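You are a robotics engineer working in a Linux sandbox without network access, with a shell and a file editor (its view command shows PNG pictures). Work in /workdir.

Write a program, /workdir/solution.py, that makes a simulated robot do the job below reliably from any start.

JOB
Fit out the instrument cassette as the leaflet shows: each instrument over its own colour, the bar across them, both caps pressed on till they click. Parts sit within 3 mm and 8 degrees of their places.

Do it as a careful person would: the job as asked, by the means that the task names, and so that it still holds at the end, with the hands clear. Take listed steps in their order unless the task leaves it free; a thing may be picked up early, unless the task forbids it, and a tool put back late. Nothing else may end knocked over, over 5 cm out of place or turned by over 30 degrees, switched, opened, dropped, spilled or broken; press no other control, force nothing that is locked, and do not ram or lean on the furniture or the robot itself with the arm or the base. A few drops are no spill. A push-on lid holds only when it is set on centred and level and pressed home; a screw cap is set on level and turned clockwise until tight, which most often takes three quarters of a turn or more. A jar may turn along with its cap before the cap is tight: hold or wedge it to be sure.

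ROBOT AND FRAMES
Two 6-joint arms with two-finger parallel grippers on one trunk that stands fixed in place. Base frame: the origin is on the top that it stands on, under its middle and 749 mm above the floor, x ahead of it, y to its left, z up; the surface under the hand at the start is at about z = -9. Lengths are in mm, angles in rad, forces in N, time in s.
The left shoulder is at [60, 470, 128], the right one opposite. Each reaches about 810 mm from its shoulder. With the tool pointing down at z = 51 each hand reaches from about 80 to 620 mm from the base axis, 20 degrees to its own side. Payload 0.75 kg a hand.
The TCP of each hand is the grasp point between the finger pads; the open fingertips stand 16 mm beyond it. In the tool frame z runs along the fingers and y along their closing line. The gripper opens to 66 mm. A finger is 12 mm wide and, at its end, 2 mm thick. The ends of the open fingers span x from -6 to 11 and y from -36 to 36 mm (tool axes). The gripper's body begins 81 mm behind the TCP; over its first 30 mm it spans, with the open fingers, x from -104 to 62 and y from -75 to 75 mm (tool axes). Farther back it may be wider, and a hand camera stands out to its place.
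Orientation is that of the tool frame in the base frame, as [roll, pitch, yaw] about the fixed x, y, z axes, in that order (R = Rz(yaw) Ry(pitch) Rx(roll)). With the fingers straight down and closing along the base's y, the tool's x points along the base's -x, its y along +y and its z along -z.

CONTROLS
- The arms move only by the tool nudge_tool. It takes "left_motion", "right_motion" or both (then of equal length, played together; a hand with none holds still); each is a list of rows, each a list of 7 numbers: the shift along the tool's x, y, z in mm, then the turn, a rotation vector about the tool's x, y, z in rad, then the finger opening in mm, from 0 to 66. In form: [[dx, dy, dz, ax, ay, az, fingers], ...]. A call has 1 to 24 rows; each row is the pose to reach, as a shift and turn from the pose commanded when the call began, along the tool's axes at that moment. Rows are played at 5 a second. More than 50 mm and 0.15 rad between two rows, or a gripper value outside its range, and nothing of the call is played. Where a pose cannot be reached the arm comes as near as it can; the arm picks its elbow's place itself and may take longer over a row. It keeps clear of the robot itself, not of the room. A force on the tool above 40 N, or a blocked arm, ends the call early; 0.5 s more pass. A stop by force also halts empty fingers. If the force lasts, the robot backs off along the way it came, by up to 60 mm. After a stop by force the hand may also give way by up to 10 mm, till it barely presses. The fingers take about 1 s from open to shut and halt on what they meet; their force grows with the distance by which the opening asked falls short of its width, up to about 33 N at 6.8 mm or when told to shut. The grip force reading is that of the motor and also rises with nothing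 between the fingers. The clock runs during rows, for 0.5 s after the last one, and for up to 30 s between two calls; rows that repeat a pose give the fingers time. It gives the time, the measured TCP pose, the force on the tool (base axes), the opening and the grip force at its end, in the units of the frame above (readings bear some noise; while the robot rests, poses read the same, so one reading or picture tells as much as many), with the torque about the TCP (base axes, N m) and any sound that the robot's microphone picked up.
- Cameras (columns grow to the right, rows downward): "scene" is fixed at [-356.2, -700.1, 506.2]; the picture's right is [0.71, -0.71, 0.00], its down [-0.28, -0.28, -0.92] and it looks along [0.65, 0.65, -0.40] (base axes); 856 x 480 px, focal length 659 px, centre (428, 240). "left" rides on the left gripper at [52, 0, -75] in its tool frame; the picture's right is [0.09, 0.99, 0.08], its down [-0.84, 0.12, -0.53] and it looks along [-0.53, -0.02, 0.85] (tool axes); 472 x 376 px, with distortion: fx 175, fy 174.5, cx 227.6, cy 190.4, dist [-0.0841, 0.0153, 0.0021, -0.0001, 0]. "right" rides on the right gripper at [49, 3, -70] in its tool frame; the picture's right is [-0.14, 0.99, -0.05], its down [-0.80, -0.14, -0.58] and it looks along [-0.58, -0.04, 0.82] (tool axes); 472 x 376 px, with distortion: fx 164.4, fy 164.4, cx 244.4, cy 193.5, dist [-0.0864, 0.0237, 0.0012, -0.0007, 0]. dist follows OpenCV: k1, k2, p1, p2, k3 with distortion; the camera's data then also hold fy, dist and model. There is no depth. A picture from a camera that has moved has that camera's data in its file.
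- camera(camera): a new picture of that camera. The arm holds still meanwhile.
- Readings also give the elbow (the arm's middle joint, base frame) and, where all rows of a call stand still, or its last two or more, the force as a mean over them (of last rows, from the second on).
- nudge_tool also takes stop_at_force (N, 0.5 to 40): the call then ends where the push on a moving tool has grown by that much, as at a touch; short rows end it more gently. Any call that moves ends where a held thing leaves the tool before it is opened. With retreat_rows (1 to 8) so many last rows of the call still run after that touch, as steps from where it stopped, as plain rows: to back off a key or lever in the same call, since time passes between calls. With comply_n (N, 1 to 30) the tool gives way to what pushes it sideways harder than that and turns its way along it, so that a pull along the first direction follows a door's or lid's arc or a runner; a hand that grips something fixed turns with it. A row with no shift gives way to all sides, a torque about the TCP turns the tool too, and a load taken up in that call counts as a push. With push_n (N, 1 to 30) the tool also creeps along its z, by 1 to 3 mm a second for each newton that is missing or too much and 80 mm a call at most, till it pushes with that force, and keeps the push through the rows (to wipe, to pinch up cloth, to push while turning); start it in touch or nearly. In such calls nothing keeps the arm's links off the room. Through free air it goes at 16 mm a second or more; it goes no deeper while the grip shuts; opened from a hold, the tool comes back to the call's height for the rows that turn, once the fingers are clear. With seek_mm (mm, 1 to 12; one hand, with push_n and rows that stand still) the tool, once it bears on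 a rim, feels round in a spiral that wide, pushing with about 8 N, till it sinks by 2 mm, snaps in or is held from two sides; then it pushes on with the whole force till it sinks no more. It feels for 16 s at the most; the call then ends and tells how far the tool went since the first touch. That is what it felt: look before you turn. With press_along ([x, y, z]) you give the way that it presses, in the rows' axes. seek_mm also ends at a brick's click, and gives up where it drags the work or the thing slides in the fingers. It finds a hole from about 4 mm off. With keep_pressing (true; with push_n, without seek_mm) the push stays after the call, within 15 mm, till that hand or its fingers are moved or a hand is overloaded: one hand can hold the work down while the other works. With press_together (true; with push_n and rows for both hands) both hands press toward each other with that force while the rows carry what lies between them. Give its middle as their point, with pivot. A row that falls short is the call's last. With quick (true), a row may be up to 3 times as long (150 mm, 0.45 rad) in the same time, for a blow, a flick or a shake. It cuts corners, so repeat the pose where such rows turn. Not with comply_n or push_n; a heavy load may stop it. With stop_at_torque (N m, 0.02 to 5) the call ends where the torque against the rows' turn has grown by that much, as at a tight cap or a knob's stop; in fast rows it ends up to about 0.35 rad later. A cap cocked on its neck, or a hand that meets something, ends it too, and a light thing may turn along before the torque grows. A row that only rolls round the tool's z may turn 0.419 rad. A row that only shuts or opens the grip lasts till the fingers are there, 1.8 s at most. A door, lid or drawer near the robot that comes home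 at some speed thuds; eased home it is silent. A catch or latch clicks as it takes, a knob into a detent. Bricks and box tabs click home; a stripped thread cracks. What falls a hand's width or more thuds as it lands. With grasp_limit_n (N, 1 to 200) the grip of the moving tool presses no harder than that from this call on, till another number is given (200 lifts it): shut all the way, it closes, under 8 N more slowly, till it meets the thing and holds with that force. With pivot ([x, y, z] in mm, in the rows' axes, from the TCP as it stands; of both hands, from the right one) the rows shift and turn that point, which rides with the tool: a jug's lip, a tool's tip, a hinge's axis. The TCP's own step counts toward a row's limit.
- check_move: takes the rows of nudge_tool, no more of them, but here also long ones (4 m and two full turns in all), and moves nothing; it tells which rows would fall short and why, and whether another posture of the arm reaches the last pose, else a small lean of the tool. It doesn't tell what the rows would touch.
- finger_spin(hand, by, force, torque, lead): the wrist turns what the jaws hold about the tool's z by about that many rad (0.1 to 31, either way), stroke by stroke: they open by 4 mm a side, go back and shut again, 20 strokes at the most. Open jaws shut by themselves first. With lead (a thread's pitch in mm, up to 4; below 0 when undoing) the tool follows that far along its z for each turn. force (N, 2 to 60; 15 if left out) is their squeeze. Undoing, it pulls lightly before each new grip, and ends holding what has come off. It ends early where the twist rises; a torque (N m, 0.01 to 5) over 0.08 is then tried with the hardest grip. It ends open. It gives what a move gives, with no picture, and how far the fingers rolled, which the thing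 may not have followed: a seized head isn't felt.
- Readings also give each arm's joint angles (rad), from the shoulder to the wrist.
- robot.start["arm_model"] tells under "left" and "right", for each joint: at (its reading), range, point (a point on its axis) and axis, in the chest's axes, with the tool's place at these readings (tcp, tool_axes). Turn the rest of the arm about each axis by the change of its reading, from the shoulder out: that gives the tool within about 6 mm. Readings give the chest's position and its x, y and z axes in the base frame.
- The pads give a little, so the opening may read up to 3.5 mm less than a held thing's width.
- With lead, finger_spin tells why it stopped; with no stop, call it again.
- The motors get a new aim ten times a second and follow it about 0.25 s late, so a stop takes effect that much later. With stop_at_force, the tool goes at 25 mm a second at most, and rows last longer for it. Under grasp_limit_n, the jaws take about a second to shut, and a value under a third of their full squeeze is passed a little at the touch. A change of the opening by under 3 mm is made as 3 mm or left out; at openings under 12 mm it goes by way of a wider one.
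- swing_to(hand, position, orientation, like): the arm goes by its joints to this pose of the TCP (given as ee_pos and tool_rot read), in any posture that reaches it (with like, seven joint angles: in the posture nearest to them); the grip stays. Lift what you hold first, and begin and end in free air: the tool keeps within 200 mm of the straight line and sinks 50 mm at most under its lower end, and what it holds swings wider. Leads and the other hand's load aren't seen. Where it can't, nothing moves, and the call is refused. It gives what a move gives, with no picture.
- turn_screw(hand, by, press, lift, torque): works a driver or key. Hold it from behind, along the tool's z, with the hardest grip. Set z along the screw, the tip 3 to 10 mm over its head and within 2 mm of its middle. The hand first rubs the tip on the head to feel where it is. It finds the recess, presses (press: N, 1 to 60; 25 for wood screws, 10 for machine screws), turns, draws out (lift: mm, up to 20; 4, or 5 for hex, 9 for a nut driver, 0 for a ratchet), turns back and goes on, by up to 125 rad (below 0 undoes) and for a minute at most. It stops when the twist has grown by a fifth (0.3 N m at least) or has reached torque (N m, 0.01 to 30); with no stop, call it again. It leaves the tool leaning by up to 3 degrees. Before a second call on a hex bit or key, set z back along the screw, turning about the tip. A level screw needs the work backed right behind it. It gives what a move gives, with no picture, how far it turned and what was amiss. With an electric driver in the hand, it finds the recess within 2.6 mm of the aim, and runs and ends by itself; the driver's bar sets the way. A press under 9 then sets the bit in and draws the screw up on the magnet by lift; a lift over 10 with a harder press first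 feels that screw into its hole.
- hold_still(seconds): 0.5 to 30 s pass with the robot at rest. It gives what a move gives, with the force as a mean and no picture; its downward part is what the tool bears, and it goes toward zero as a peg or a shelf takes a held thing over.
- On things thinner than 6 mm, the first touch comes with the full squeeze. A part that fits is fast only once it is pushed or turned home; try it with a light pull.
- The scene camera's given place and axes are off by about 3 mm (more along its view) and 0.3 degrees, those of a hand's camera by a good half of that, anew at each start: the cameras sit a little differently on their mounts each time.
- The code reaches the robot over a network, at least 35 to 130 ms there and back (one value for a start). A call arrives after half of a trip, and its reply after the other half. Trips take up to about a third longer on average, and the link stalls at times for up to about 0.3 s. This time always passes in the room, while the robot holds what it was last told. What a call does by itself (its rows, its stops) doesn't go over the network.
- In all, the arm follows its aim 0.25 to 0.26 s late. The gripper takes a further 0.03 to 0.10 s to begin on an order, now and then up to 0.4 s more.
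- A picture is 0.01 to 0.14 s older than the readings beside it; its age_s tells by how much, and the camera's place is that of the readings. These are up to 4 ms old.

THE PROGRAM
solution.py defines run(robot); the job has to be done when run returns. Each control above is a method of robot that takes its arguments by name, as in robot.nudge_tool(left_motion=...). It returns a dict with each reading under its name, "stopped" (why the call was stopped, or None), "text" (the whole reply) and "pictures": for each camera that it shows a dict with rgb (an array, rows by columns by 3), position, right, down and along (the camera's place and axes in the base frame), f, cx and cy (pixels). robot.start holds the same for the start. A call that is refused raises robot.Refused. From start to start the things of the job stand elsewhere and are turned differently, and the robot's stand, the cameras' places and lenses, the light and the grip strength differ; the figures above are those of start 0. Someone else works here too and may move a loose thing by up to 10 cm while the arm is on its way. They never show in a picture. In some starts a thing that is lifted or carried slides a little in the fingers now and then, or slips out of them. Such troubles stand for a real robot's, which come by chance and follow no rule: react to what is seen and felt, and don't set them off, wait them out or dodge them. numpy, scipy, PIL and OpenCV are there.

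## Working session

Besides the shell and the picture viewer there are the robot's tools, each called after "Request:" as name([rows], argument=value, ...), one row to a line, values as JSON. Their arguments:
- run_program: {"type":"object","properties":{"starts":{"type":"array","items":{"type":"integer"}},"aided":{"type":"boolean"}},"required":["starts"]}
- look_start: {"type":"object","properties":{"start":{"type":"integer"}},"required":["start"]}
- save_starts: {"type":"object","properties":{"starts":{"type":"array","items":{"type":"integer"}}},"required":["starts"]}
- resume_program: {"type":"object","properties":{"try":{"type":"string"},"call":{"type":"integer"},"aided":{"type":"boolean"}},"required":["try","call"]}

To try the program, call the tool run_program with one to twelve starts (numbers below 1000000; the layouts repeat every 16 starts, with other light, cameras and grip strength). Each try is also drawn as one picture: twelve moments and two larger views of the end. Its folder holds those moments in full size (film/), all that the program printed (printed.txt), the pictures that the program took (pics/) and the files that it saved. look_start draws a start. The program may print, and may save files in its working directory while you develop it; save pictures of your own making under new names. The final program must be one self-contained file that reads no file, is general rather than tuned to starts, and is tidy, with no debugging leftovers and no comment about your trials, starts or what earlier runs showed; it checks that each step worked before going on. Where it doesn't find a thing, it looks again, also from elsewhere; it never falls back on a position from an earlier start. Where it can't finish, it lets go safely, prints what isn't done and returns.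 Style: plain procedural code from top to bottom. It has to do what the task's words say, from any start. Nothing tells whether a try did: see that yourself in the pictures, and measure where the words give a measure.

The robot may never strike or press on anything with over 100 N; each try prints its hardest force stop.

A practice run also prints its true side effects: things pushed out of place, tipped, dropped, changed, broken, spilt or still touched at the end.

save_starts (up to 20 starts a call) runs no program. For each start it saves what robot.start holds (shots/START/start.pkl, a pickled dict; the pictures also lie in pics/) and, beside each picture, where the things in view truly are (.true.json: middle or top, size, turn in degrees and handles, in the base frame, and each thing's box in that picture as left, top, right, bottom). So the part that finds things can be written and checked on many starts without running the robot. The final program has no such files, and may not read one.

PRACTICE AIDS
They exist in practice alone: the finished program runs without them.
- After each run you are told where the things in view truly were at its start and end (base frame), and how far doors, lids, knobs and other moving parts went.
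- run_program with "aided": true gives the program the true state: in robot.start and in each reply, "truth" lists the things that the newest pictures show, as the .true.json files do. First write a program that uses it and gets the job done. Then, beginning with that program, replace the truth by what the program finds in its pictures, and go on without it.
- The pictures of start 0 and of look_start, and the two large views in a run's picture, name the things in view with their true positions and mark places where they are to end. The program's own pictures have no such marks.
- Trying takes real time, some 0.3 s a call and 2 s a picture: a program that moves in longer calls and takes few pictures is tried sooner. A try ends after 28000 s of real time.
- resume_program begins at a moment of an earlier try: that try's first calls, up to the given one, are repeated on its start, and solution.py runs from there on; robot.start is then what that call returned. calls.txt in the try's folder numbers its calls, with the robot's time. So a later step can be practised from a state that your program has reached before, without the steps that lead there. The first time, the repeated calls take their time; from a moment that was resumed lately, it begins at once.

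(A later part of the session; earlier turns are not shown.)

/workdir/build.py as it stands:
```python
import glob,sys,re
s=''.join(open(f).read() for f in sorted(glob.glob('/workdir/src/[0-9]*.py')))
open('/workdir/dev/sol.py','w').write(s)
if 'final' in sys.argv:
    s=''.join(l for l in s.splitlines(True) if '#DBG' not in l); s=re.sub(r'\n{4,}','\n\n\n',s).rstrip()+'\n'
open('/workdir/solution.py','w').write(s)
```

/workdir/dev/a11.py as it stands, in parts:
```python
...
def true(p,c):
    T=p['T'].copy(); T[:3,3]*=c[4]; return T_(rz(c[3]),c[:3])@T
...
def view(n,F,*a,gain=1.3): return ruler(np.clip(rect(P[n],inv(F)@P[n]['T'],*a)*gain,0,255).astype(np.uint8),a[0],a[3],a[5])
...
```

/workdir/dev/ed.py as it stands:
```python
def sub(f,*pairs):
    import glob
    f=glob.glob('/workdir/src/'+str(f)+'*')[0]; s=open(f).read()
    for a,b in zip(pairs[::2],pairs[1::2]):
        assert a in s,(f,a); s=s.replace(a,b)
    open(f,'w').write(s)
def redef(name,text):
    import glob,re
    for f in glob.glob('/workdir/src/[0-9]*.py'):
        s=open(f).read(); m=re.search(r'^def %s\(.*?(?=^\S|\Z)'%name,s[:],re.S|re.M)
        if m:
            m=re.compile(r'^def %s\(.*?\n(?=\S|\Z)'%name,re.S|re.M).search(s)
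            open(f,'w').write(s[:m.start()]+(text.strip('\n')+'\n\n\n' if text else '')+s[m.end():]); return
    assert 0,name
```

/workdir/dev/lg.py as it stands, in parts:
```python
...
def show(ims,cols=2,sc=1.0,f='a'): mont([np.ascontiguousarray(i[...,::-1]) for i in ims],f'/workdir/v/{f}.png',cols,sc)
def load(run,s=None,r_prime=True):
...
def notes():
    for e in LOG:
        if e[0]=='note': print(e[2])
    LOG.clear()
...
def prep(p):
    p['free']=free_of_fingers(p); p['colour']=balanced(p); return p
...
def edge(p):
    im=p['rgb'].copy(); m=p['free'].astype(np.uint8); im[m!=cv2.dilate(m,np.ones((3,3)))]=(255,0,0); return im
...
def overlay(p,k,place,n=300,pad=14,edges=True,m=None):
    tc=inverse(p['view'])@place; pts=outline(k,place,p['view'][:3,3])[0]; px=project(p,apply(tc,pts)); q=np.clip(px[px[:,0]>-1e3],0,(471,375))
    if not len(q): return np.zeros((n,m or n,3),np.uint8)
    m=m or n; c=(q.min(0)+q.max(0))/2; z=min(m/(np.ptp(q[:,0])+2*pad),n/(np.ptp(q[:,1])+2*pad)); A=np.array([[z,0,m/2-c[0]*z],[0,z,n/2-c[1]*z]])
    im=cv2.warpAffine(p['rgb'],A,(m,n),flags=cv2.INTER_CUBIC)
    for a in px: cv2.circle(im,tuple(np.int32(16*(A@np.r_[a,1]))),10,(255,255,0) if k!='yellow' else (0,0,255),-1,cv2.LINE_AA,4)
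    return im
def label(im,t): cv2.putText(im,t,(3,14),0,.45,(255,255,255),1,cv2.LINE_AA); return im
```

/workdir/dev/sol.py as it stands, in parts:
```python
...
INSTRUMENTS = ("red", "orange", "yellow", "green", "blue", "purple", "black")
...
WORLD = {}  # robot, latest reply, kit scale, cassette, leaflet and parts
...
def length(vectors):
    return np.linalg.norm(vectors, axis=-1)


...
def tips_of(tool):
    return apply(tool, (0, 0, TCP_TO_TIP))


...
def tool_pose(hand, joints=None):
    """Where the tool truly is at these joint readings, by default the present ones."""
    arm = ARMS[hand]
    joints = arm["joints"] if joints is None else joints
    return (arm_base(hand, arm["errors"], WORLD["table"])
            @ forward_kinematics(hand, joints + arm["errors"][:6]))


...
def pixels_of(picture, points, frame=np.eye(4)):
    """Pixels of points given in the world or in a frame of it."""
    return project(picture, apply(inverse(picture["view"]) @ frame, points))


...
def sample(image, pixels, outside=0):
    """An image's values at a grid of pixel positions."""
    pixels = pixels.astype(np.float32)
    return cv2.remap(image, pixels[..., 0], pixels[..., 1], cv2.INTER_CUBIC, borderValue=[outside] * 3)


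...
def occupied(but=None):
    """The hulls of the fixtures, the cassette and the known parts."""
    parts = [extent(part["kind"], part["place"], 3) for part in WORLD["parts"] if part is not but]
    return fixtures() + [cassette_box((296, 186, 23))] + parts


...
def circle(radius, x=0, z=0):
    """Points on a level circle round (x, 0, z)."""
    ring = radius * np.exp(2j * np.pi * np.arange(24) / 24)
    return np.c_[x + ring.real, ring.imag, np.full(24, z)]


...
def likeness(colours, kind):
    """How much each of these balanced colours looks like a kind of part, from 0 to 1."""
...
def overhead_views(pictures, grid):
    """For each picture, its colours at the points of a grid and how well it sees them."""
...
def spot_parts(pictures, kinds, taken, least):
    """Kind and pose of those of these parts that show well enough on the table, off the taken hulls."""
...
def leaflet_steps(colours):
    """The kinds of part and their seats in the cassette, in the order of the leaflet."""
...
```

```bash
cd /workdir && grep -E " (spot|leaflet|edge) " runs/046_start117/notes.txt | cut -c1-160; echo; awk '$1>=650' runs/046_start113/notes.txt | cut -c1-170; echo; grep -h " travel " runs/046_*/notes.txt | wc -l; grep " travel " runs/046_*/notes.txt | grep -v -E '\-[0-9.]+ *\] -' | cut -c10-170
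```

```text
97 leaflet 252 258 [491.14   0.08   0.57] [-106.33  334.94] 241.12
149 spot comb 0.92@135,-5 0.64@290,-117 0.08@123,-105
149 spot comb 0.64@290,-117
149 spot red 0.97@449,404 0.13@374,-563
149 spot orange 0.91@496,513
149 spot yellow 0.96@406,296
149 spot green 0.96@480,476
149 spot blue 0.98@465,441
149 spot purple 0.97@436,368
149 spot bur holder 0.71@103,-260
149 spot bar 0.57@308,-206 0.42@291,-536 0.36@174,457
149 spot black 0.92@420,332 0.49@367,240 0.45@311,-532
149 spot pot 0.23@438,425 0.18@466,376 0.13@426,396
149 spot dispenser 0.82@272,-292 0.34@306,-539 0.33@195,-539
149 spot cap 0.80@255,286 0.67@147,350 0.34@173,-545
149 spot cap 0.77@147,350 0.34@173,-545 0.34@331,-554
214 spot pot 0.19@425,401 0.19@467,378 0.18@434,300
268 spot pot 0.21@425,431 0.18@427,297 0.16@465,376
268 edge 0.05 [359.15 670.4 ] -0.09

650 over 142 [ 1.32  0.25 -0.01] 0.79
650 refused left hand would fall short: row 7, 8 (row 7: the arm would meet the robot's body; short by 19.0 mm and 0.052 rad; anothe
650 refused left hand would fall short: row 7, 8 (row 7: the arm would meet the robot's body; short by 4.0 mm and 0.035 rad; another
650 refused left hand would fall short: row 7, 8 (row 7: the arm would meet the robot's body; short by 19.0 mm and 0.052 rad; anothe
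650 refused left hand would fall short: row 7, 8 (row 7: the arm would meet the robot's body; short by 4.0 mm and 0.035 rad; another
650 refused left hand would fall short: row 7, 8 (row 7: the arm would meet the robot's body; short by 19.0 mm and 0.052 rad; anothe
650 refused left hand would fall short: row 7, 8 (row 7: the arm would meet the robot's body; short by 4.0 mm and 0.035 rad; another
650 refused left hand would fall short: row 7, 8 (row 7: the arm would meet the robot's body; short by 19.0 mm and 0.052 rad; anothe
650 refused left hand would fall short: row 7, 8 (row 7: the arm would meet the robot's body; short by 4.0 mm and 0.035 rad; another
650 refused left hand would fall short: row 8 (row 8: the arm would meet the robot's body; short by 55.0 mm and 0.017 rad; another p
650 refused left hand would fall short: row 7, 8 (row 7: the arm would meet the robot's body; short by 6.0 mm and 0.052 rad; another
650 refused left hand would fall short: row 7, 8 (row 7: the arm would meet the robot's body; short by 7.0 mm and 0.07 rad; another 
650 refused left hand would fall short: row 7, 8 (row 7: the arm would meet the robot's body; short by 16.0 mm and 0.052 rad; anothe
650 refused left hand would fall short: row 7, 8 (row 7: the arm would meet the robot's body; short by 19.0 mm and 0.052 rad; anothe
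650 plan left 16.36 [ 6.28  3.62 19.62] [-0.59  0.11 -0.8 ] [ 0.77  0.45 -0.45]
663 near 143 [-0.44  0.44 -0.03] 0.8
665 settle 2 [ 1.81 -0.13  1.13]
669 settle 3 [ 2.91 -0.36  2.93]
670 grip 20.2 19.99 [ 0.69  2.51 -2.  ]
672 SETBACK the left arm stopped: stopped in row 3 (left hand): the held thing left the tool; the commanded pose is now the measured one
672 ==== cap
682 cassette 144 (array([0, 0]), array([-41., -11.]), 144) [np.int64(103)] [ 0.   -0.16  0.48] [ 0.78 -2.37  0.27]
687 refused left hand would fall short: row 7 (row 7: the arm would meet the robot's body; short by 25.0 mm and 0.175 rad; no clear 
687 refused left hand would fall short: row 7 (row 7: the arm would meet the robot's body; short by 15.0 mm and 0.105 rad; no clear 
687 refused left hand would fall short: row 7 (row 7: the arm would meet the robot's body; short by 17.0 mm and 0.105 rad; no clear 
687 refused left hand would fall short: row 7 (row 7: the arm would meet the robot's body; short by 25.0 mm and 0.175 rad; no clear 
687 refused left hand would fall short: row 7 (row 7: the arm would meet the robot's body; short by 15.0 mm and 0.105 rad; no clear 
687 refused left hand would fall short: row 7 (row 7: the arm would meet the robot's body; short by 17.0 mm and 0.105 rad; no clear 
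687 refused left hand would fall short: row 6, 7 (row 6: the arm would meet the robot's body; short by 4.0 mm and 0.017 rad; no clea
687 refused left hand would fall short: row 7 (row 7: the arm would meet the robot's body; short by 26.0 mm and 0.244 rad; no clear 
687 refused left hand would fall short: row 7 (row 7: the arm would meet the robot's body; short by 11.0 mm and 0.087 rad; no clear 
687 refused left hand would fall short: row 7 (row 7: the arm would meet the robot's body; short by 9.0 mm and 0.105 rad; no clear p
687 refused left hand would fall short: row 7 (row 7: the arm would meet the robot's body; short by 13.0 mm and 0.157 rad; no clear 
687 refused left hand would fall short: row 7 (row 7: the arm would meet the robot's body; short by 16.0 mm and 0.175 rad; no clear 
687 refused left hand would fall short: row 7 (row 7: the arm would meet the robot's body; short by 5.0 mm and 0.07 rad; no clear po
687 refused left hand would fall short: row 7 (row 7: the arm would meet the robot's body; short by 14.0 mm and 0.227 rad; no clear 
687 refused left hand would fall short: row 7 (row 7: the arm would meet the robot's body; short by 29.0 mm and 0.401 rad; no clear 
687 refused left hand would fall short: row 7 (row 7: the arm would meet the robot's body; short by 28.0 mm and 0.087 rad; no clear 
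687 refused left hand would fall short: row 7 (row 7: the arm would meet the robot's body; short by 15.0 mm and 0.052 rad; no clear 
687 travel [31.73 31.65 23.83  6.47 32.01  6.06  6.46] -5 [221. 579.  82.] [225. 572. 104.]
705 refused left hand would fall short: row 7 (row 7: the arm would meet the robot's body; short by 21.0 mm and 0.0 rad; no clear po
705 refused left hand would fall short: row 7 (row 7: the arm would meet the robot's body; short by 12.0 mm and 0.0 rad; no clear po
705 refused left hand would fall short: row 7 (row 7: the arm would meet the robot's body; short by 14.0 mm and 0.0 rad; no clear po
705 refused left hand would fall short: row 7 (row 7: the arm would meet the robot's body; short by 21.0 mm and 0.0 rad; no clear po
705 refused left hand would fall short: row 7 (row 7: the arm would meet the robot's body; short by 12.0 mm and 0.0 rad; no clear po
705 refused left hand would fall short: row 7 (row 7: the arm would meet the robot's body; short by 14.0 mm and 0.0 rad; no clear po
705 refused left hand would fall short: row 7 (row 7: the arm would meet the robot's body; short by 57.0 mm and 0.262 rad; no clear 
705 refused left hand would fall short: row 7 (row 7: the arm would meet the robot's body; short by 42.0 mm and 0.192 rad; no clear 
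705 refused left hand would fall short: row 7 (row 7: the arm would meet the robot's body; short by 19.0 mm and 0.07 rad; no clear p
705 refused left hand would fall short: row 7 (row 7: the arm would meet the robot's body; short by 29.0 mm and 0.07 rad; no clear p
705 refused left hand would fall short: row 7 (row 7: the arm would meet the robot's body; short by 15.0 mm and 0.035 rad; no clear 
705 travel [25.52 25.59 24.    6.48 25.82  6.17  6.46] -5 [225. 571. 105.] [172. 550. 105.]
727 travel [ 0.78 -5.7 ] -36 [174. 551. 106.] [193. 590. 100.]
732 lies 145 [136.24 561.15  -0.03] [0. 0. 1.] 0.79
760 cpu 86.22

33
start113/notes.txt:687 travel [31.73 31.65 23.83  6.47 32.01  6.06  6.46] -5 [221. 579.  82.] [225. 572. 104.]
start113/notes.txt:705 travel [25.52 25.59 24.    6.48 25.82  6.17  6.46] -5 [225. 571. 105.] [172. 550. 105.]
```

```bash
cd /workdir/dev && cat > s7.py <<'E'
from lg import *
L,P=load(46,117)
ims=[]
pt=np.array([[595,-151,16.]])
for p in P[20:66]:
    if 'view' not in p: continue
    px=pixels_of(p,pt)[0]
    if 0<px[0]<472 and 0<px[1]<376 and p['hand']=='right':
        prep(p)
        away=p['view'][:3,3]-pt[0]
        print(p['id'],p['hand'],px,'free',sample(p['free'],px[None,None]),'w',round((away[2]/length(away))**5,4),p['view'][:3,3], likeness(sample(p['colour'],px[None,None]),'pot'), cv2.cvtColor(sample(p['colour'],px[None,None]),cv2.COLOR_RGB2HSV))
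        im=p['rgb'].copy(); cv2.circle(im,tuple(np.int32(px)),14,(255,255,0),1); ims.append(label(im,str(p['id'])))
show(ims[:9],3,1.0)
E
python3 s7.py; grep -h "spot pot" ../runs/0*_start{5,37,69,85,101}/notes.txt
```

```text
32 right [219.67 228.88] free [[0.]] w 0.1259 [ 269.57 -114.84  304.22] [[1.]] [[[18.68  0.77  1.02]]]
33 right [328.87 171.73] free [[0.]] w 0.2444 [ 372.83 -266.37  303.71] [[1.]] [[[18.79  0.71  1.09]]]
34 right [409.47 157.12] free [[0.]] w 0.1556 [ 389.99 -374.18  304.35] [[0.]] [[[16.63  0.06  0.37]]]
35 right [383.31 229.98] free [[0.]] w 0.0582 [ 269.87 -365.64  283.65] [[0.]] [[[7.68 0.14 0.24]]]
46 right [196.52 239.51] free [[0.]] w 0.0938 [270.62 -81.22 280.22] [[1.]] [[[19.23  0.76  0.91]]]
47 right [304.25 187.78] free [[0.]] w 0.2185 [ 369.53 -231.42  277.58] [[1.]] [[[19.76  0.76  1.35]]]
48 right [395.14 170.73] free [[0.]] w 0.1499 [ 389.77 -341.36  278.57] [[0.]] [[[21.23  0.14  0.27]]]
49 right [384.9  228.64] free [[0.]] w 0.059 [ 270.04 -366.51  285.  ] [[0.]] [[[3.77 0.09 0.22]]]
60 right [242.67 239.72] free [[0.]] w 0.1 [ 270.42 -150.39  279.95] [[1.]] [[[19.17  0.77  1.03]]]
61 right [356.95 183.25] free [[0.]] w 0.1679 [ 369.51 -300.9   281.3 ] [[0.]] [[[0.73 0.12 0.15]]]
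62 right [447.7 168.9] free [[0.]] w 0.0919 [ 391.95 -412.56  277.94] [[0.]] [[[1.5  0.06 0.36]]]
63 right [384.64 230.89] free [[0.]] w 0.0591 [ 269.48 -365.83  285.18] [[0.]] [[[8.73 0.11 0.22]]]
153 spot pot 0.75@593,-152 0.61@593,-152 0.23@479,408
312 spot pot 0.66@593,-152 0.58@593,-152 0.25@479,408
386 spot pot 0.66@593,-152 0.57@593,-152 0.20@479,408
742 spot pot 0.86@595,-224 0.56@595,-224 0.17@478,405
156 spot pot 0.75@593,-152 0.59@593,-152 0.21@435,301
149 spot pot 0.67@594,-151 0.49@594,-151 0.21@435,303
155 spot pot 0.62@594,-151 0.42@594,-151 0.33@477,408
149 spot pot 0.78@594,-151 0.28@594,-151 0.24@480,407
152 spot pot 0.66@594,-152 0.36@594,-152 0.25@478,409
151 spot pot 0.65@594,-152 0.26@479,409 0.22@466,376
152 spot pot 0.64@595,-152 0.32@594,-152 0.26@479,409
```

View /workdir/v/a.png

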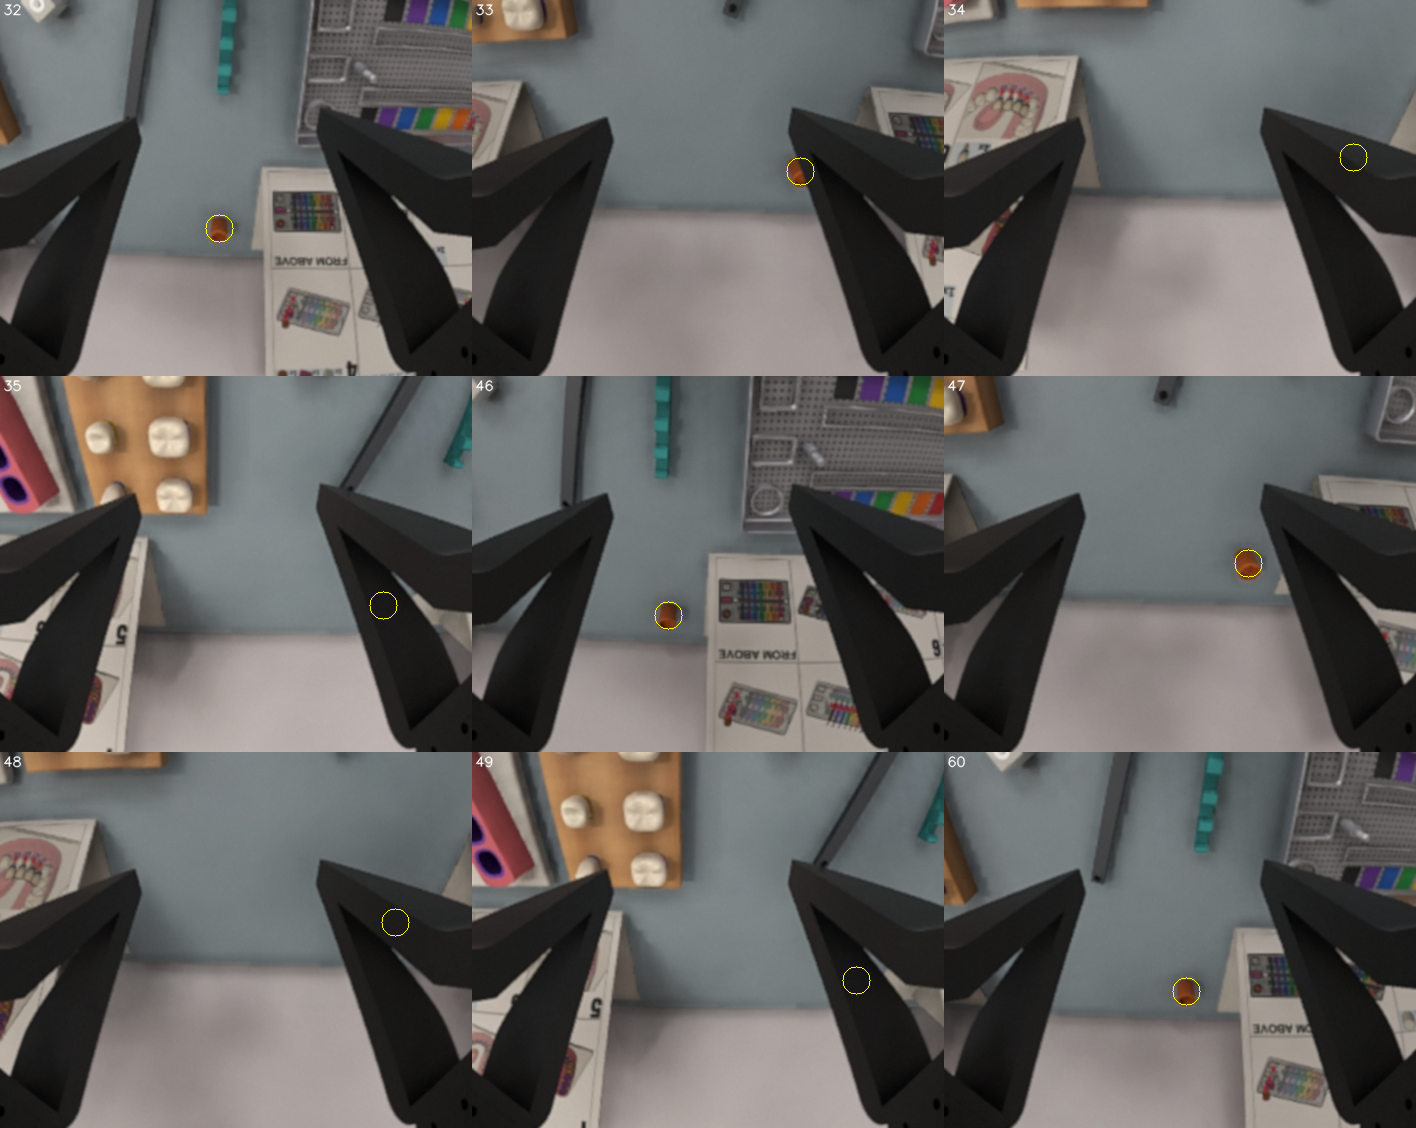

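```bash
cd /workdir && cat src/30_camera.py; cd dev; cat > s7.py <<'E'
from lg import *
ims=[]
for s in (117,110,114):
    L,P=load(46,s)
    for i in (24,32,33):
        p=prep(P[i]); ims.append(label(edge(p),'%d #%d w%.1f'%(s,i,p['width'])))
show(ims,3,1.0)
E
python3 s7.py
```

```text
# ---------------------------------------------------------------- pictures

def camera_pose(picture, errors, table):
    """Where a picture was truly taken from, given the arm's errors."""
    hand = picture["hand"]
    return (arm_base(hand, errors, table) @ forward_kinematics(hand, picture["joints"] + errors[:6])
            @ ARMS[hand]["mount"] @ pose(errors[6:9], errors[9:12]))


def stated_pose(picture):
    """Where a picture was taken from according to the robot."""
    axes = np.column_stack([picture["right"], picture["down"], picture["along"]])
    return pose(picture["position"], turn_of(axes))


def look(hand):
    """A picture from a hand's camera, with the camera's true pose as its "view"."""
    arm = ARMS[hand]
    reply = WORLD["robot"].camera(camera=hand)
    picture = dict(reply["pictures"][hand], hand=hand, width=WORLD["reply"][hand + "_gripper_width"])
    picture["joints"] = inverse_kinematics(hand, stated_pose(picture) @ inverse(arm["mount"]))
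    picture["view"] = camera_pose(picture, arm["errors"], WORLD["table"])
    picture["tool"] = tool_pose(hand, picture["joints"])
    picture["id"] = sum(e[0] == "pic" for e in LOG)  #DBG
    LOG.append(("pic", dict(picture), reply.get("truth")))  #DBG
    picture["free"] = free_of_fingers(picture)
    picture["colour"] = balanced(picture)
    return picture


def project(picture, points):
    """Pixels of points given in the camera's frame; far outside where they are not in view."""
    depth = np.maximum(points[..., 2], 1e-3)
    x, y = points[..., 0] / depth, points[..., 1] / depth
    r2 = np.minimum(x * x + y * y, 9)
    k1, k2, p1, p2, k3 = picture["dist"]
    gain = 1 + r2 * (k1 + r2 * (k2 + r2 * k3))
    column = picture["f"] * (x * gain + 2 * p1 * x * y + p2 * (r2 + 2 * x * x)) + picture["cx"]
    row = picture["fy"] * (y * gain + p1 * (r2 + 2 * y * y) + 2 * p2 * x * y) + picture["cy"]
    return np.where(r2[..., None] < 9, np.stack([column, row], -1) - 0.5, -1e4)


def pixels_of(picture, points, frame=np.eye(4)):
    """Pixels of points given in the world or in a frame of it."""
    return project(picture, apply(inverse(picture["view"]) @ frame, points))


def rays(picture, pixels):
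    """Directions of pixels in the camera's frame, scaled to a depth of 1."""
    lens = np.array([[picture["f"], 0, picture["cx"] - 0.5],
                     [0, picture["fy"], picture["cy"] - 0.5], [0, 0, 1]])
    flat = cv2.undistortPointsIter(np.asarray(pixels, float).reshape(-1, 1, 2), lens,
                                   np.array(picture["dist"], float), None, None, (3, 30, 1e-6))
    return np.c_[flat[:, 0], np.ones(len(flat))]


def sample(image, pixels, outside=0):
    """An image's values at a grid of pixel positions."""
    pixels = pixels.astype(np.float32)
    return cv2.remap(image, pixels[..., 0], pixels[..., 1], cv2.INTER_CUBIC, borderValue=[outside] * 3)


def log_light(picture, pixels):
    return np.log(np.maximum(sample(picture["colour"], pixels, outside=0.5).mean(2), 0) + 0.15)


def free_of_fingers(picture):
    """An image that is 1 where the fingers leave the view free."""
    free = np.pad(np.ones(np.subtract(picture["rgb"].shape[:2], 4), np.float32), 2)
    to_camera = inverse(picture["view"]) @ picture["tool"]
    for side in (-1, 1):
        sections = [[(x, side * (picture["width"] / 2 + y), z) for x in (x0, x1) for y in (y0, y1)]
                    for z, x0, x1, y0, y1 in FINGER]
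        for front, back in zip(sections, sections[1:]):
            pixels = project(picture, apply(to_camera, front + back))
            hull = cv2.convexHull(np.int32(16 * pixels[pixels[:, 0] > -1e3]))
            cv2.fillConvexPoly(free, hull, 0, shift=4)
    free[int(picture["cy"] + 0.6 * picture["fy"]):] = 0
    return cv2.erode(free, np.ones((3, 3)))


def balanced(picture):
    """The picture's colours, scaled so that the table, as this camera has seen it, is (1, 1, 1)."""
    rgb, arm = picture["rgb"].astype(np.float32) + 1, ARMS[picture["hand"]]
    light = rgb.mean(2)
    tints = rgb / light[..., None]
    table = apply(inverse(picture["view"]), np.dstack(np.meshgrid(range(100, 470, 15), range(-450, 550, 15), 0)))
    pixels = project(picture, table)
    seen = (sample(picture["free"], pixels) > 0.9) & (length(table) < 2 * picture["view"][2, 3])
    arm["tints"] = np.vstack([arm["tints"], sample(tints, pixels)[seen]])[:20000]
    tint = np.median(arm["tints"], axis=0)
    lit = (picture["free"] > 0) & (light > 0.6 * np.percentile(light[picture["free"] > 0], 80))
    bare = lit & (length(tints - tint) < 0.08)
    return rgb / np.float32(tint * np.median(light[bare if bare.any() else lit]))
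```

View /workdir/v/a.png

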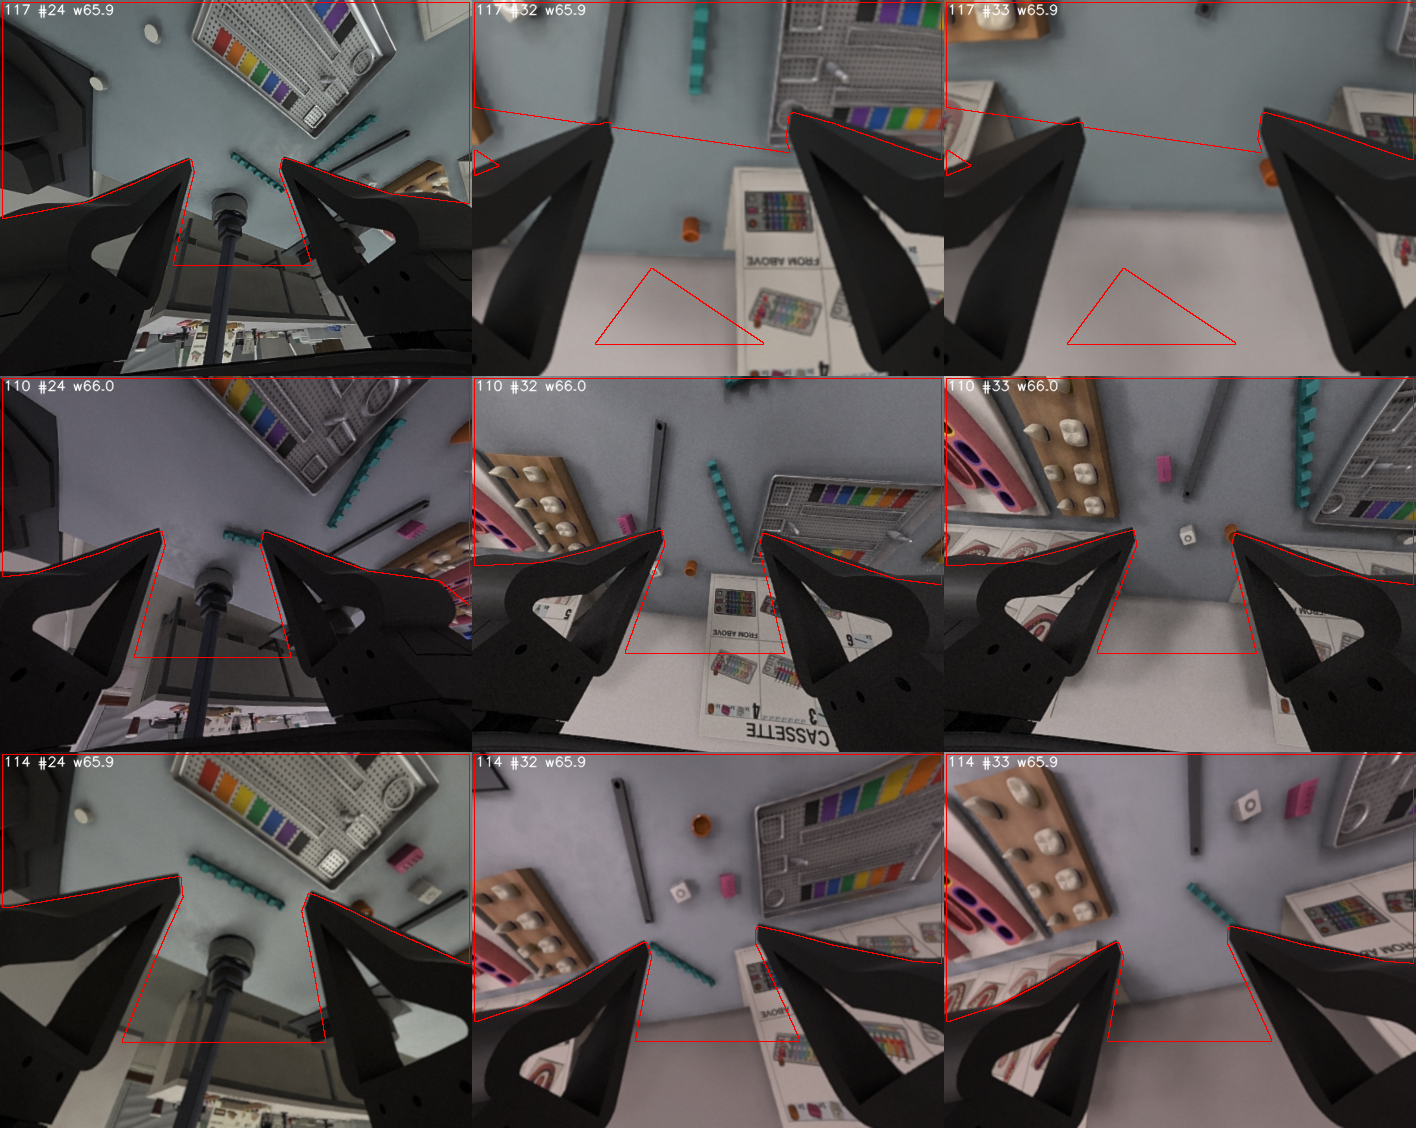

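```bash
cd /workdir && python3 - <<'E'
import glob,json,re,numpy as np
seen={}
for d in glob.glob('runs/*_start*')+glob.glob('shots/*'):
    s=int(re.findall(r'(\d+)$',d)[0])
    for h in ('left','right'):
        if (s,h) in seen: continue
        fs=[f for f in glob.glob(d+'/pics/*%s*.json'%h) if 'true' not in f]
        if fs: seen[s,h]=json.load(open(sorted(fs)[0]))
rows=[]
for (s,h),j in seen.items():
    k1,k2,p1,p2,k3=j['dist']; r=np.roots([7*k3,5*k2,3*k1,1]); r=[x.real for x in r if abs(x.imag)<1e-9 and x.real>0]
    rows.append((min(r,default=99),s,h,j.get('f'),j['dist'],j.get('model'),j.get('width'),j.get('height')))
print(len(rows),list(seen.values())[0].keys())
for r in sorted(rows)[:25]: print(r)
f=np.array([r[3] for r in rows]); print(np.percentile(f,[0,5,25,50,75,95,100]), set(r[5] for r in rows))
print(sorted((r[3],r[1],r[2]) for r in rows)[-8:])
E
```

```text
204 dict_keys(['position', 'right', 'down', 'along', 'f', 'cx', 'cy', 'fy', 'dist', 'model', 'age_s'])
(np.float64(2.5089157017997734), 117, 'right', 273.7, [-0.0739, -0.0141, -0.0006, -0.0002, 0], 'radial', None, None)
(np.float64(2.9141392090352354), 118, 'right', 269.4, [-0.0969, -0.0036, 0.0009, 0.0014, 0], 'radial', None, None)
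(np.float64(3.948049535132345), 101, 'right', 244.5, [-0.0943, 0.0015, -0.0006, 0.0004, 0], 'radial', None, None)
(np.float64(4.215769448622163), 95, 'right', 201.3, [-0.0341, -0.0064, 0.0003, 0.0002, 0], 'radial', None, None)
(np.float64(4.234966224803004), 88, 'right', 211.0, [-0.0533, -0.0036, 0.0003, -0.0003, 0], 'radial', None, None)
(np.float64(4.245406807037034), 111, 'right', 204.7, [-0.0396, -0.0055, -0.0012, -0.0007, 0], 'radial', None, None)
(np.float64(4.9843522542164616), 61, 'left', 202.7, [-0.0486, -0.0022, 0.0019, -0.0005, 0], 'radial', None, None)
(np.float64(7.113853916028545), 114, 'left', 179.9, [-0.0433, -0.0003, 0.0003, -0.0003, 0], 'radial', None, None)
(np.float64(7.132755769384858), 4, 'left', 181.6, [-0.0396, -0.0006, -0.0002, -0.0016, 0], 'radial', None, None)
(np.float64(7.346474559000332), 22, 'left', 189.2, [-0.0417, -0.0003, -0.0021, -0.0006, 0], 'radial', None, None)
(np.float64(7.883327796234162), 1, 'left', 178.3, [-0.0344, -0.0006, -0.0022, -0.0, 0], 'radial', None, None)
(np.float64(9.448677056547796), 34, 'right', 187.5, [-0.0589, 0.0015, -0.0006, -0.0007, 0], 'radial', None, None)
(np.float64(9.6079920059975), 6, 'left', 185.4, [-0.0427, 0.0005, -0.0013, -0.0021, 0], 'radial', None, None)
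(99, 0, 'left', 175.0, [-0.0841, 0.0153, 0.0021, -0.0001, 0], 'radial', None, None)
(99, 0, 'right', 164.4, [-0.0864, 0.0237, 0.0012, -0.0007, 0], 'radial', None, None)
(99, 1, 'right', 155.3, [-0.0775, 0.0225, -0.0015, -0.0018, 0], 'radial', None, None)
(99, 2, 'left', 165.5, [-0.0867, 0.0103, 0.0006, 0.0014, 0], 'radial', None, None)
(99, 2, 'right', 151.3, [-0.0846, 0.0128, -0.0012, -0.0007, 0], 'radial', None, None)
(99, 3, 'left', 158.1, [-0.0756, 0.0258, -0.0006, 0.0024, 0], 'radial', None, None)
(99, 3, 'right', 135.9, [-0.0337, 0.0131, -0.0002, -0.0003, 0], 'radial', None, None)
(99, 4, 'right', 135.3, [-0.0386, 0.0097, 0.0004, -0.0008, 0], 'radial', None, None)
(99, 5, 'left', 159.9, [-0.039, 0.023, -0.0005, -0.0003, 0], 'radial', None, None)
(99, 5, 'right', 144.4, [-0.0817, 0.0204, 0.0022, -0.0004, 0], 'radial', None, None)
(99, 6, 'right', 175.9, [-0.0614, 0.0329, -0.0029, -0.0016, 0], 'radial', None, None)
(99, 7, 'left', 161.0, [-0.0752, 0.0201, -0.0003, 0.0009, 0], 'radial', None, None)
[131.    141.66  151.275 158.25  168.625 190.05  273.7  ] {'radial'}
[(201.3, 95, 'right'), (202.7, 61, 'left'), (204.3, 80, 'left'), (204.7, 111, 'right'), (211.0, 88, 'right'), (244.5, 101, 'right'), (269.4, 118, 'right'), (273.7, 117, 'right')]
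```

```bash
cd /workdir && python3 - <<'E'
import sys; sys.path.insert(0,'/workdir/dev')
from ed import *
redef('project','''
def project(picture, points):
    """Pixels of points given in the camera's frame; far outside where they are not in view.

    The lens model is not carried on beyond the picture, as it may fold back there.
    """
    depth = np.maximum(points[..., 2], 1e-3)
    x, y = points[..., 0] / depth, points[..., 1] / depth
    r2 = np.minimum(np.hypot(x, y), 0.65 * length(picture["rgb"].shape[:2]) / picture["f"]) ** 2
    k1, k2, p1, p2, k3 = picture["dist"]
    gain = 1 + r2 * (k1 + r2 * (k2 + r2 * k3))
    column = picture["f"] * (x * gain + 2 * p1 * x * y + p2 * (r2 + 2 * x * x)) + picture["cx"]
    row = picture["fy"] * (y * gain + p1 * (r2 + 2 * y * y) + 2 * p2 * x * y) + picture["cy"]
    return np.where(np.hypot(x, y)[..., None] < 3, np.stack([column, row], -1) - 0.5, -1e4)
''')
E
grep -n "def length" -A3 src/10*.py; python3 build.py; cd dev; cat > s7.py <<'E'
from lg import *
import json
T=[]
for f in glob.glob('/workdir/shots/*/pics/*.true.json'):
    j=json.load(open(f)); j=j if isinstance(j,list) else j.get('things',j)
    T+=[(round(t['centre'][0]),round(t['centre'][1])) for t in j if 'centre' in t and any(w in t['name'] for w in ('comb','cap','pot','holder','dispenser','bar','mirror','probe','explorer','scaler','plugger','burnisher','excavator'))]
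T=set(T); print(len(T))
L,P=load(46,117); lens={k:P[32][k] for k in ('f','fy','dist')}
xs,ys=np.arange(0,720,2.),np.arange(720,-560,-2.)
G=np.dstack(np.meshgrid(xs,ys,11)); ims=[]
for ids,ln in ((range(22,36),{k:P[24][k] for k in lens}),(range(22,36),lens),(range(36,50),lens),(range(50,64),lens)):
    pics=[prep(dict(P[i],**ln)) for i in ids]
    w=sum(w for c,w in overhead_views(pics,G))
    im=cv2.applyColorMap(np.uint8(np.clip(w,0,1)**0.4*255),cv2.COLORMAP_VIRIDIS)[...,::-1].copy()
    for x,y in T: cv2.circle(im,(x//2,(720-y)//2),2,(255,0,0),-1)
    ims.append(im)
show(ims,4,1.0)
E
python3 s7.py
```

```text
31:def length(vectors):
32-    return np.linalg.norm(vectors, axis=-1)
33-
34-
246
```

View /workdir/v/a.png

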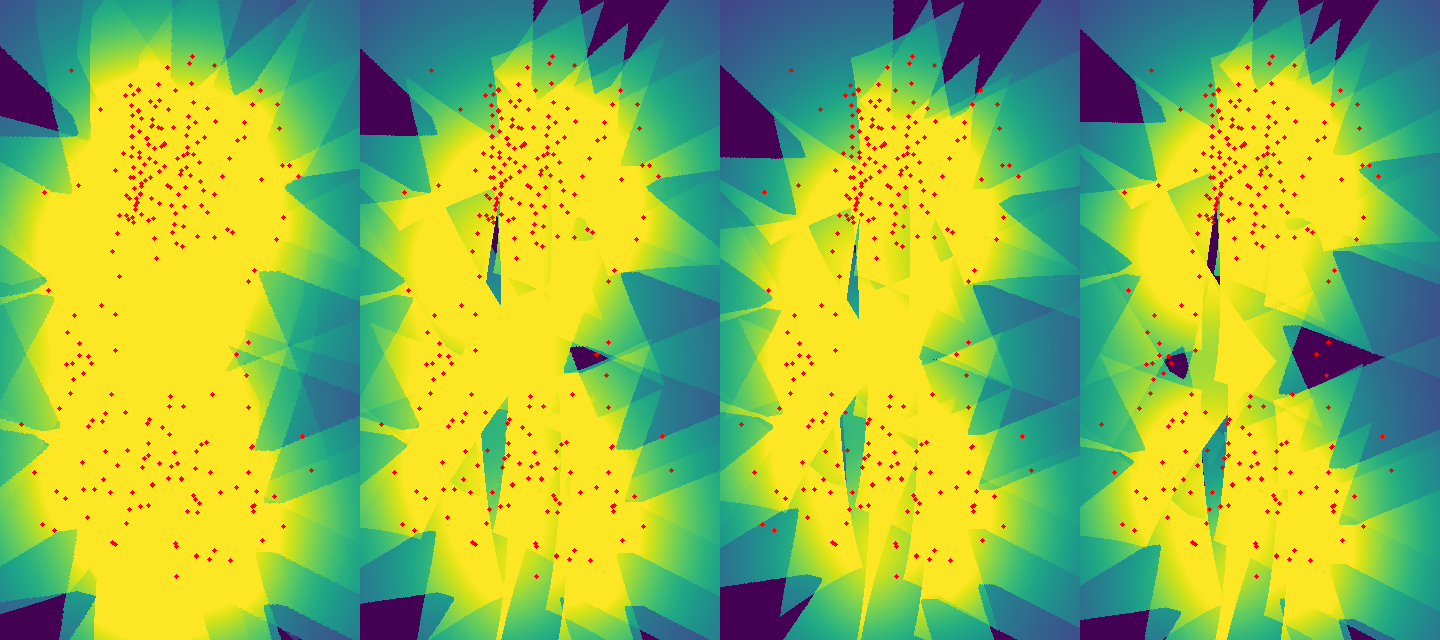

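```bash
cd /workdir/dev && cat > s7.py <<'E'
from lg import *
L,P=load(46,117)
W=[e for e in L if e[0]=='world'][0]; WORLD.update(pickle.loads(W[1]),berth=7); WORLD['parts']=[]
pics=[prep(P[i]) for i in range(22,36)]
spot_parts(pics,[k for k,_ in leaflet_steps(INSTRUMENTS)],occupied(),0.45); notes()
ims=[edge(pics[10])]
L,P=load(46,113)
W=[e for e in L if e[0]=='world'][0]; WORLD.update(pickle.loads(W[1]),berth=7)
print(WORLD['walls'][0][:,:2].round())
for e in L:
    if e[0]=='move' and 660<e[4]['time_s']<673: r=e[4]; print(round(r['time_s'],1),tips_of(tool_pose('left',e[3])),(e[2]-e[3])*1000,np.array(r['left_force']),r['left_gripper_width'],r['text'][:100].replace('\n',' '))
F=[e for e in L if e[0]=='fit' and e[1] in (142,143,146)]
print([f[3][:3,3] for f in F])
ims+=[P[143]['rgb'],P[146]['rgb']]+[overlay(P[e[1]],'cap',e[3],n=376,m=472) for e in F]
show(ims,3)
E
python3 s7.py; for f in ../runs/0{3,4}*_start{1,17,33,49,65,81}/notes.txt; do [ -f $f ] && { echo $f; tac $f | awk '/==== cap/{exit} {print}' | tac | grep -E " (plan|settle|grip|SETBACK|hop|down) " | cut -c1-130; }; done
```

```text
spot comb 0.98@135,-5 0.87@290,-117 0.25@290,-117
spot comb 0.87@290,-117 0.25@290,-117
spot red 0.97@449,404 0.18@335,-566
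way red [ 5.86 20.1 ]
spot orange 0.90@496,513 0.18@625,-148
way orange [1.01 7.67]
spot yellow 0.96@406,296
way yellow [13.62  1.91]
spot green 0.96@480,476
way green [ 4.55 11.27]
spot blue 0.98@465,441
way blue [ 4.2  15.41]
spot purple 0.97@436,368
way purple [ 2.38 26.22]
spot bur holder 0.73@105,-262
spot bar 0.57@308,-206 0.37@298,-533 0.35@174,457
spot black 0.92@420,332 0.51@367,240 0.48@308,-532
way black [ 4.69 26.78]
spot pot 0.61@595,-152 0.47@595,-152 0.19@466,376
spot dispenser 0.73@272,-292 0.29@286,-544 0.28@283,-544
spot cap 0.84@255,286 0.68@147,350 0.33@300,-558
spot cap 0.77@147,350 0.33@300,-558 0.31@326,-554
[[-759.  560.]
 [-759.  560.]
 [-950. 2551.]
 [-950. 2551.]
 [1232.  752.]
 [1232.  752.]
 [1041. 2743.]
 [1041. 2743.]]
661.2 [149.32 577.47  64.93] [  6.01 -17.87  -1.26   6.78  -1.58   9.09] [13.6  1.2 -1.1] 65.8 time_s: 661.2 left_ee_pos: [156.8, 571.3, 69.8] left_tool_rot: [-2.676, 0.468, 1.089] left_force: [1
662.6 [149.88 578.83  31.88] [ 4.63 10.04  1.4   5.25 -6.28 15.43] [ 7.  -4.7  9.8] 35.8 time_s: 662.6 left_ee_pos: [156.6, 572.7, 37.0] left_tool_rot: [-2.664, 0.452, 1.11] left_force: [7.
663.9 [149.75 578.89  19.88] [ 5.84  9.1   3.34  7.6  -9.01 28.17] [ 6.3 -6.8 11.4] 35.8 time_s: 663.9 left_ee_pos: [156.4, 573.1, 25.0] left_tool_rot: [-2.658, 0.45, 1.12] left_force: [6.3
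665.0 [149.98 579.16  19.07] [ 8.57  9.4   4.33  7.4  -7.91 29.88] [ 5.5 -4.3 10.2] 35.8 time_s: 665.0 left_ee_pos: [156.7, 573.3, 24.2] left_tool_rot: [-2.658, 0.448, 1.118] left_force: [5
666.2 [150.77 579.21  12.41] [  5.45  16.12   5.65   9.67 -13.58  30.  ] [ 8.  -6.7 17.9] 35.3 time_s: 666.2 left_ee_pos: [157.2, 573.5, 17.6] left_tool_rot: [-2.658, 0.445, 1.126] left_force: [8
667.4 [150.85 579.2   12.31] [  7.77  18.63   9.8   11.88 -20.2   29.36] [  3.3 -11.3  25.5] 35.3 time_s: 667.4 left_ee_pos: [157.3, 573.5, 17.4] left_tool_rot: [-2.658, 0.445, 1.126] left_force: [3
668.6 [151.08 578.93  11.84] [ 10.14  22.02  12.48  15.44 -23.59  25.61] [ 9.3 -8.7 36.4] 34.4 time_s: 668.6 left_ee_pos: [157.5, 573.3, 17.1] left_tool_rot: [-2.662, 0.445, 1.122] left_force: [9
670.0 [151.55 578.42   8.99] [ 10.38  12.97  10.67  17.57 -11.52  16.51] [11.3 -9.6 22.8] 20.2 time_s: 670.0 left_ee_pos: [158.0, 572.8, 14.3] left_tool_rot: [-2.67, 0.451, 1.112] left_force: [11
671.5 [148.01 576.46  22.54] [0. 0. 0. 0. 0. 0.] [-0.8  0.1  1.2] 0.0 time_s: 671.5 left_ee_pos: [155.0, 570.7, 27.7] left_tool_rot: [-2.667, 0.473, 1.105] left_force: [-
672.9 [148.01 576.46  22.54] [0. 0. 0. 0. 0. 0.] [-0.6 -1.4  1.3] 10.1 time_s: 672.9 left_ee_pos: [155.0, 570.7, 27.7] left_tool_rot: [-2.667, 0.473, 1.105] left_force: [-
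[array([148.71, 579.  ,  -0.01]), array([148.17, 579.29,  -0.04]), array([136.24, 561.15,  -0.03])]
../runs/030_start17/notes.txt
706 plan left 61.98 [-7.18  4.67 30.85] [ 0.68 -0.05 -0.74] [-0.46 -0.8  -0.37]
722 settle 1 [ 0.86 -0.3  -0.08]
../runs/031_start17/notes.txt
755 plan left 0.83 [-5.18  0.   19.79] [ 0.32 -0.   -0.95] [ 0.95 -0.    0.32]
760 settle 1 [ 1.2  -0.49 -0.2 ]
761 settle 1 [ 0.14 -0.59 -0.4 ]
762 grip 19.2 20.01 [-0.16 -0.4   0.66]
774 hop 0 [0. 0.] [ 0.24  0.02  1.27  0.24 -0.08  1.29] [ 2.  -3.2  7.1]
774 down [ 0.24  0.02  1.27  0.24 -0.08  1.29] [ 2.  -3.2  7.1]
../runs/033_start65/notes.txt
710 plan left 0.83 [ 5.18  0.   19.79] [-0.32  0.   -0.95] [-0.95  0.    0.32]
714 settle 1 [0.7 0.2 2. ]
716 settle 1 [ 0.5  -0.69 -0.08]
717 grip 18.6 20.02 [-0.38 -0.71  0.3 ]
727 hop 0 [0. 0.] [ 0.23 -0.22 -0.65  0.23 -0.2  -0.67] [ 3.  -4.3  6.2]
727 down [ 0.23 -0.22 -0.65  0.23 -0.2  -0.67] [ 3.  -4.3  6.2]
```

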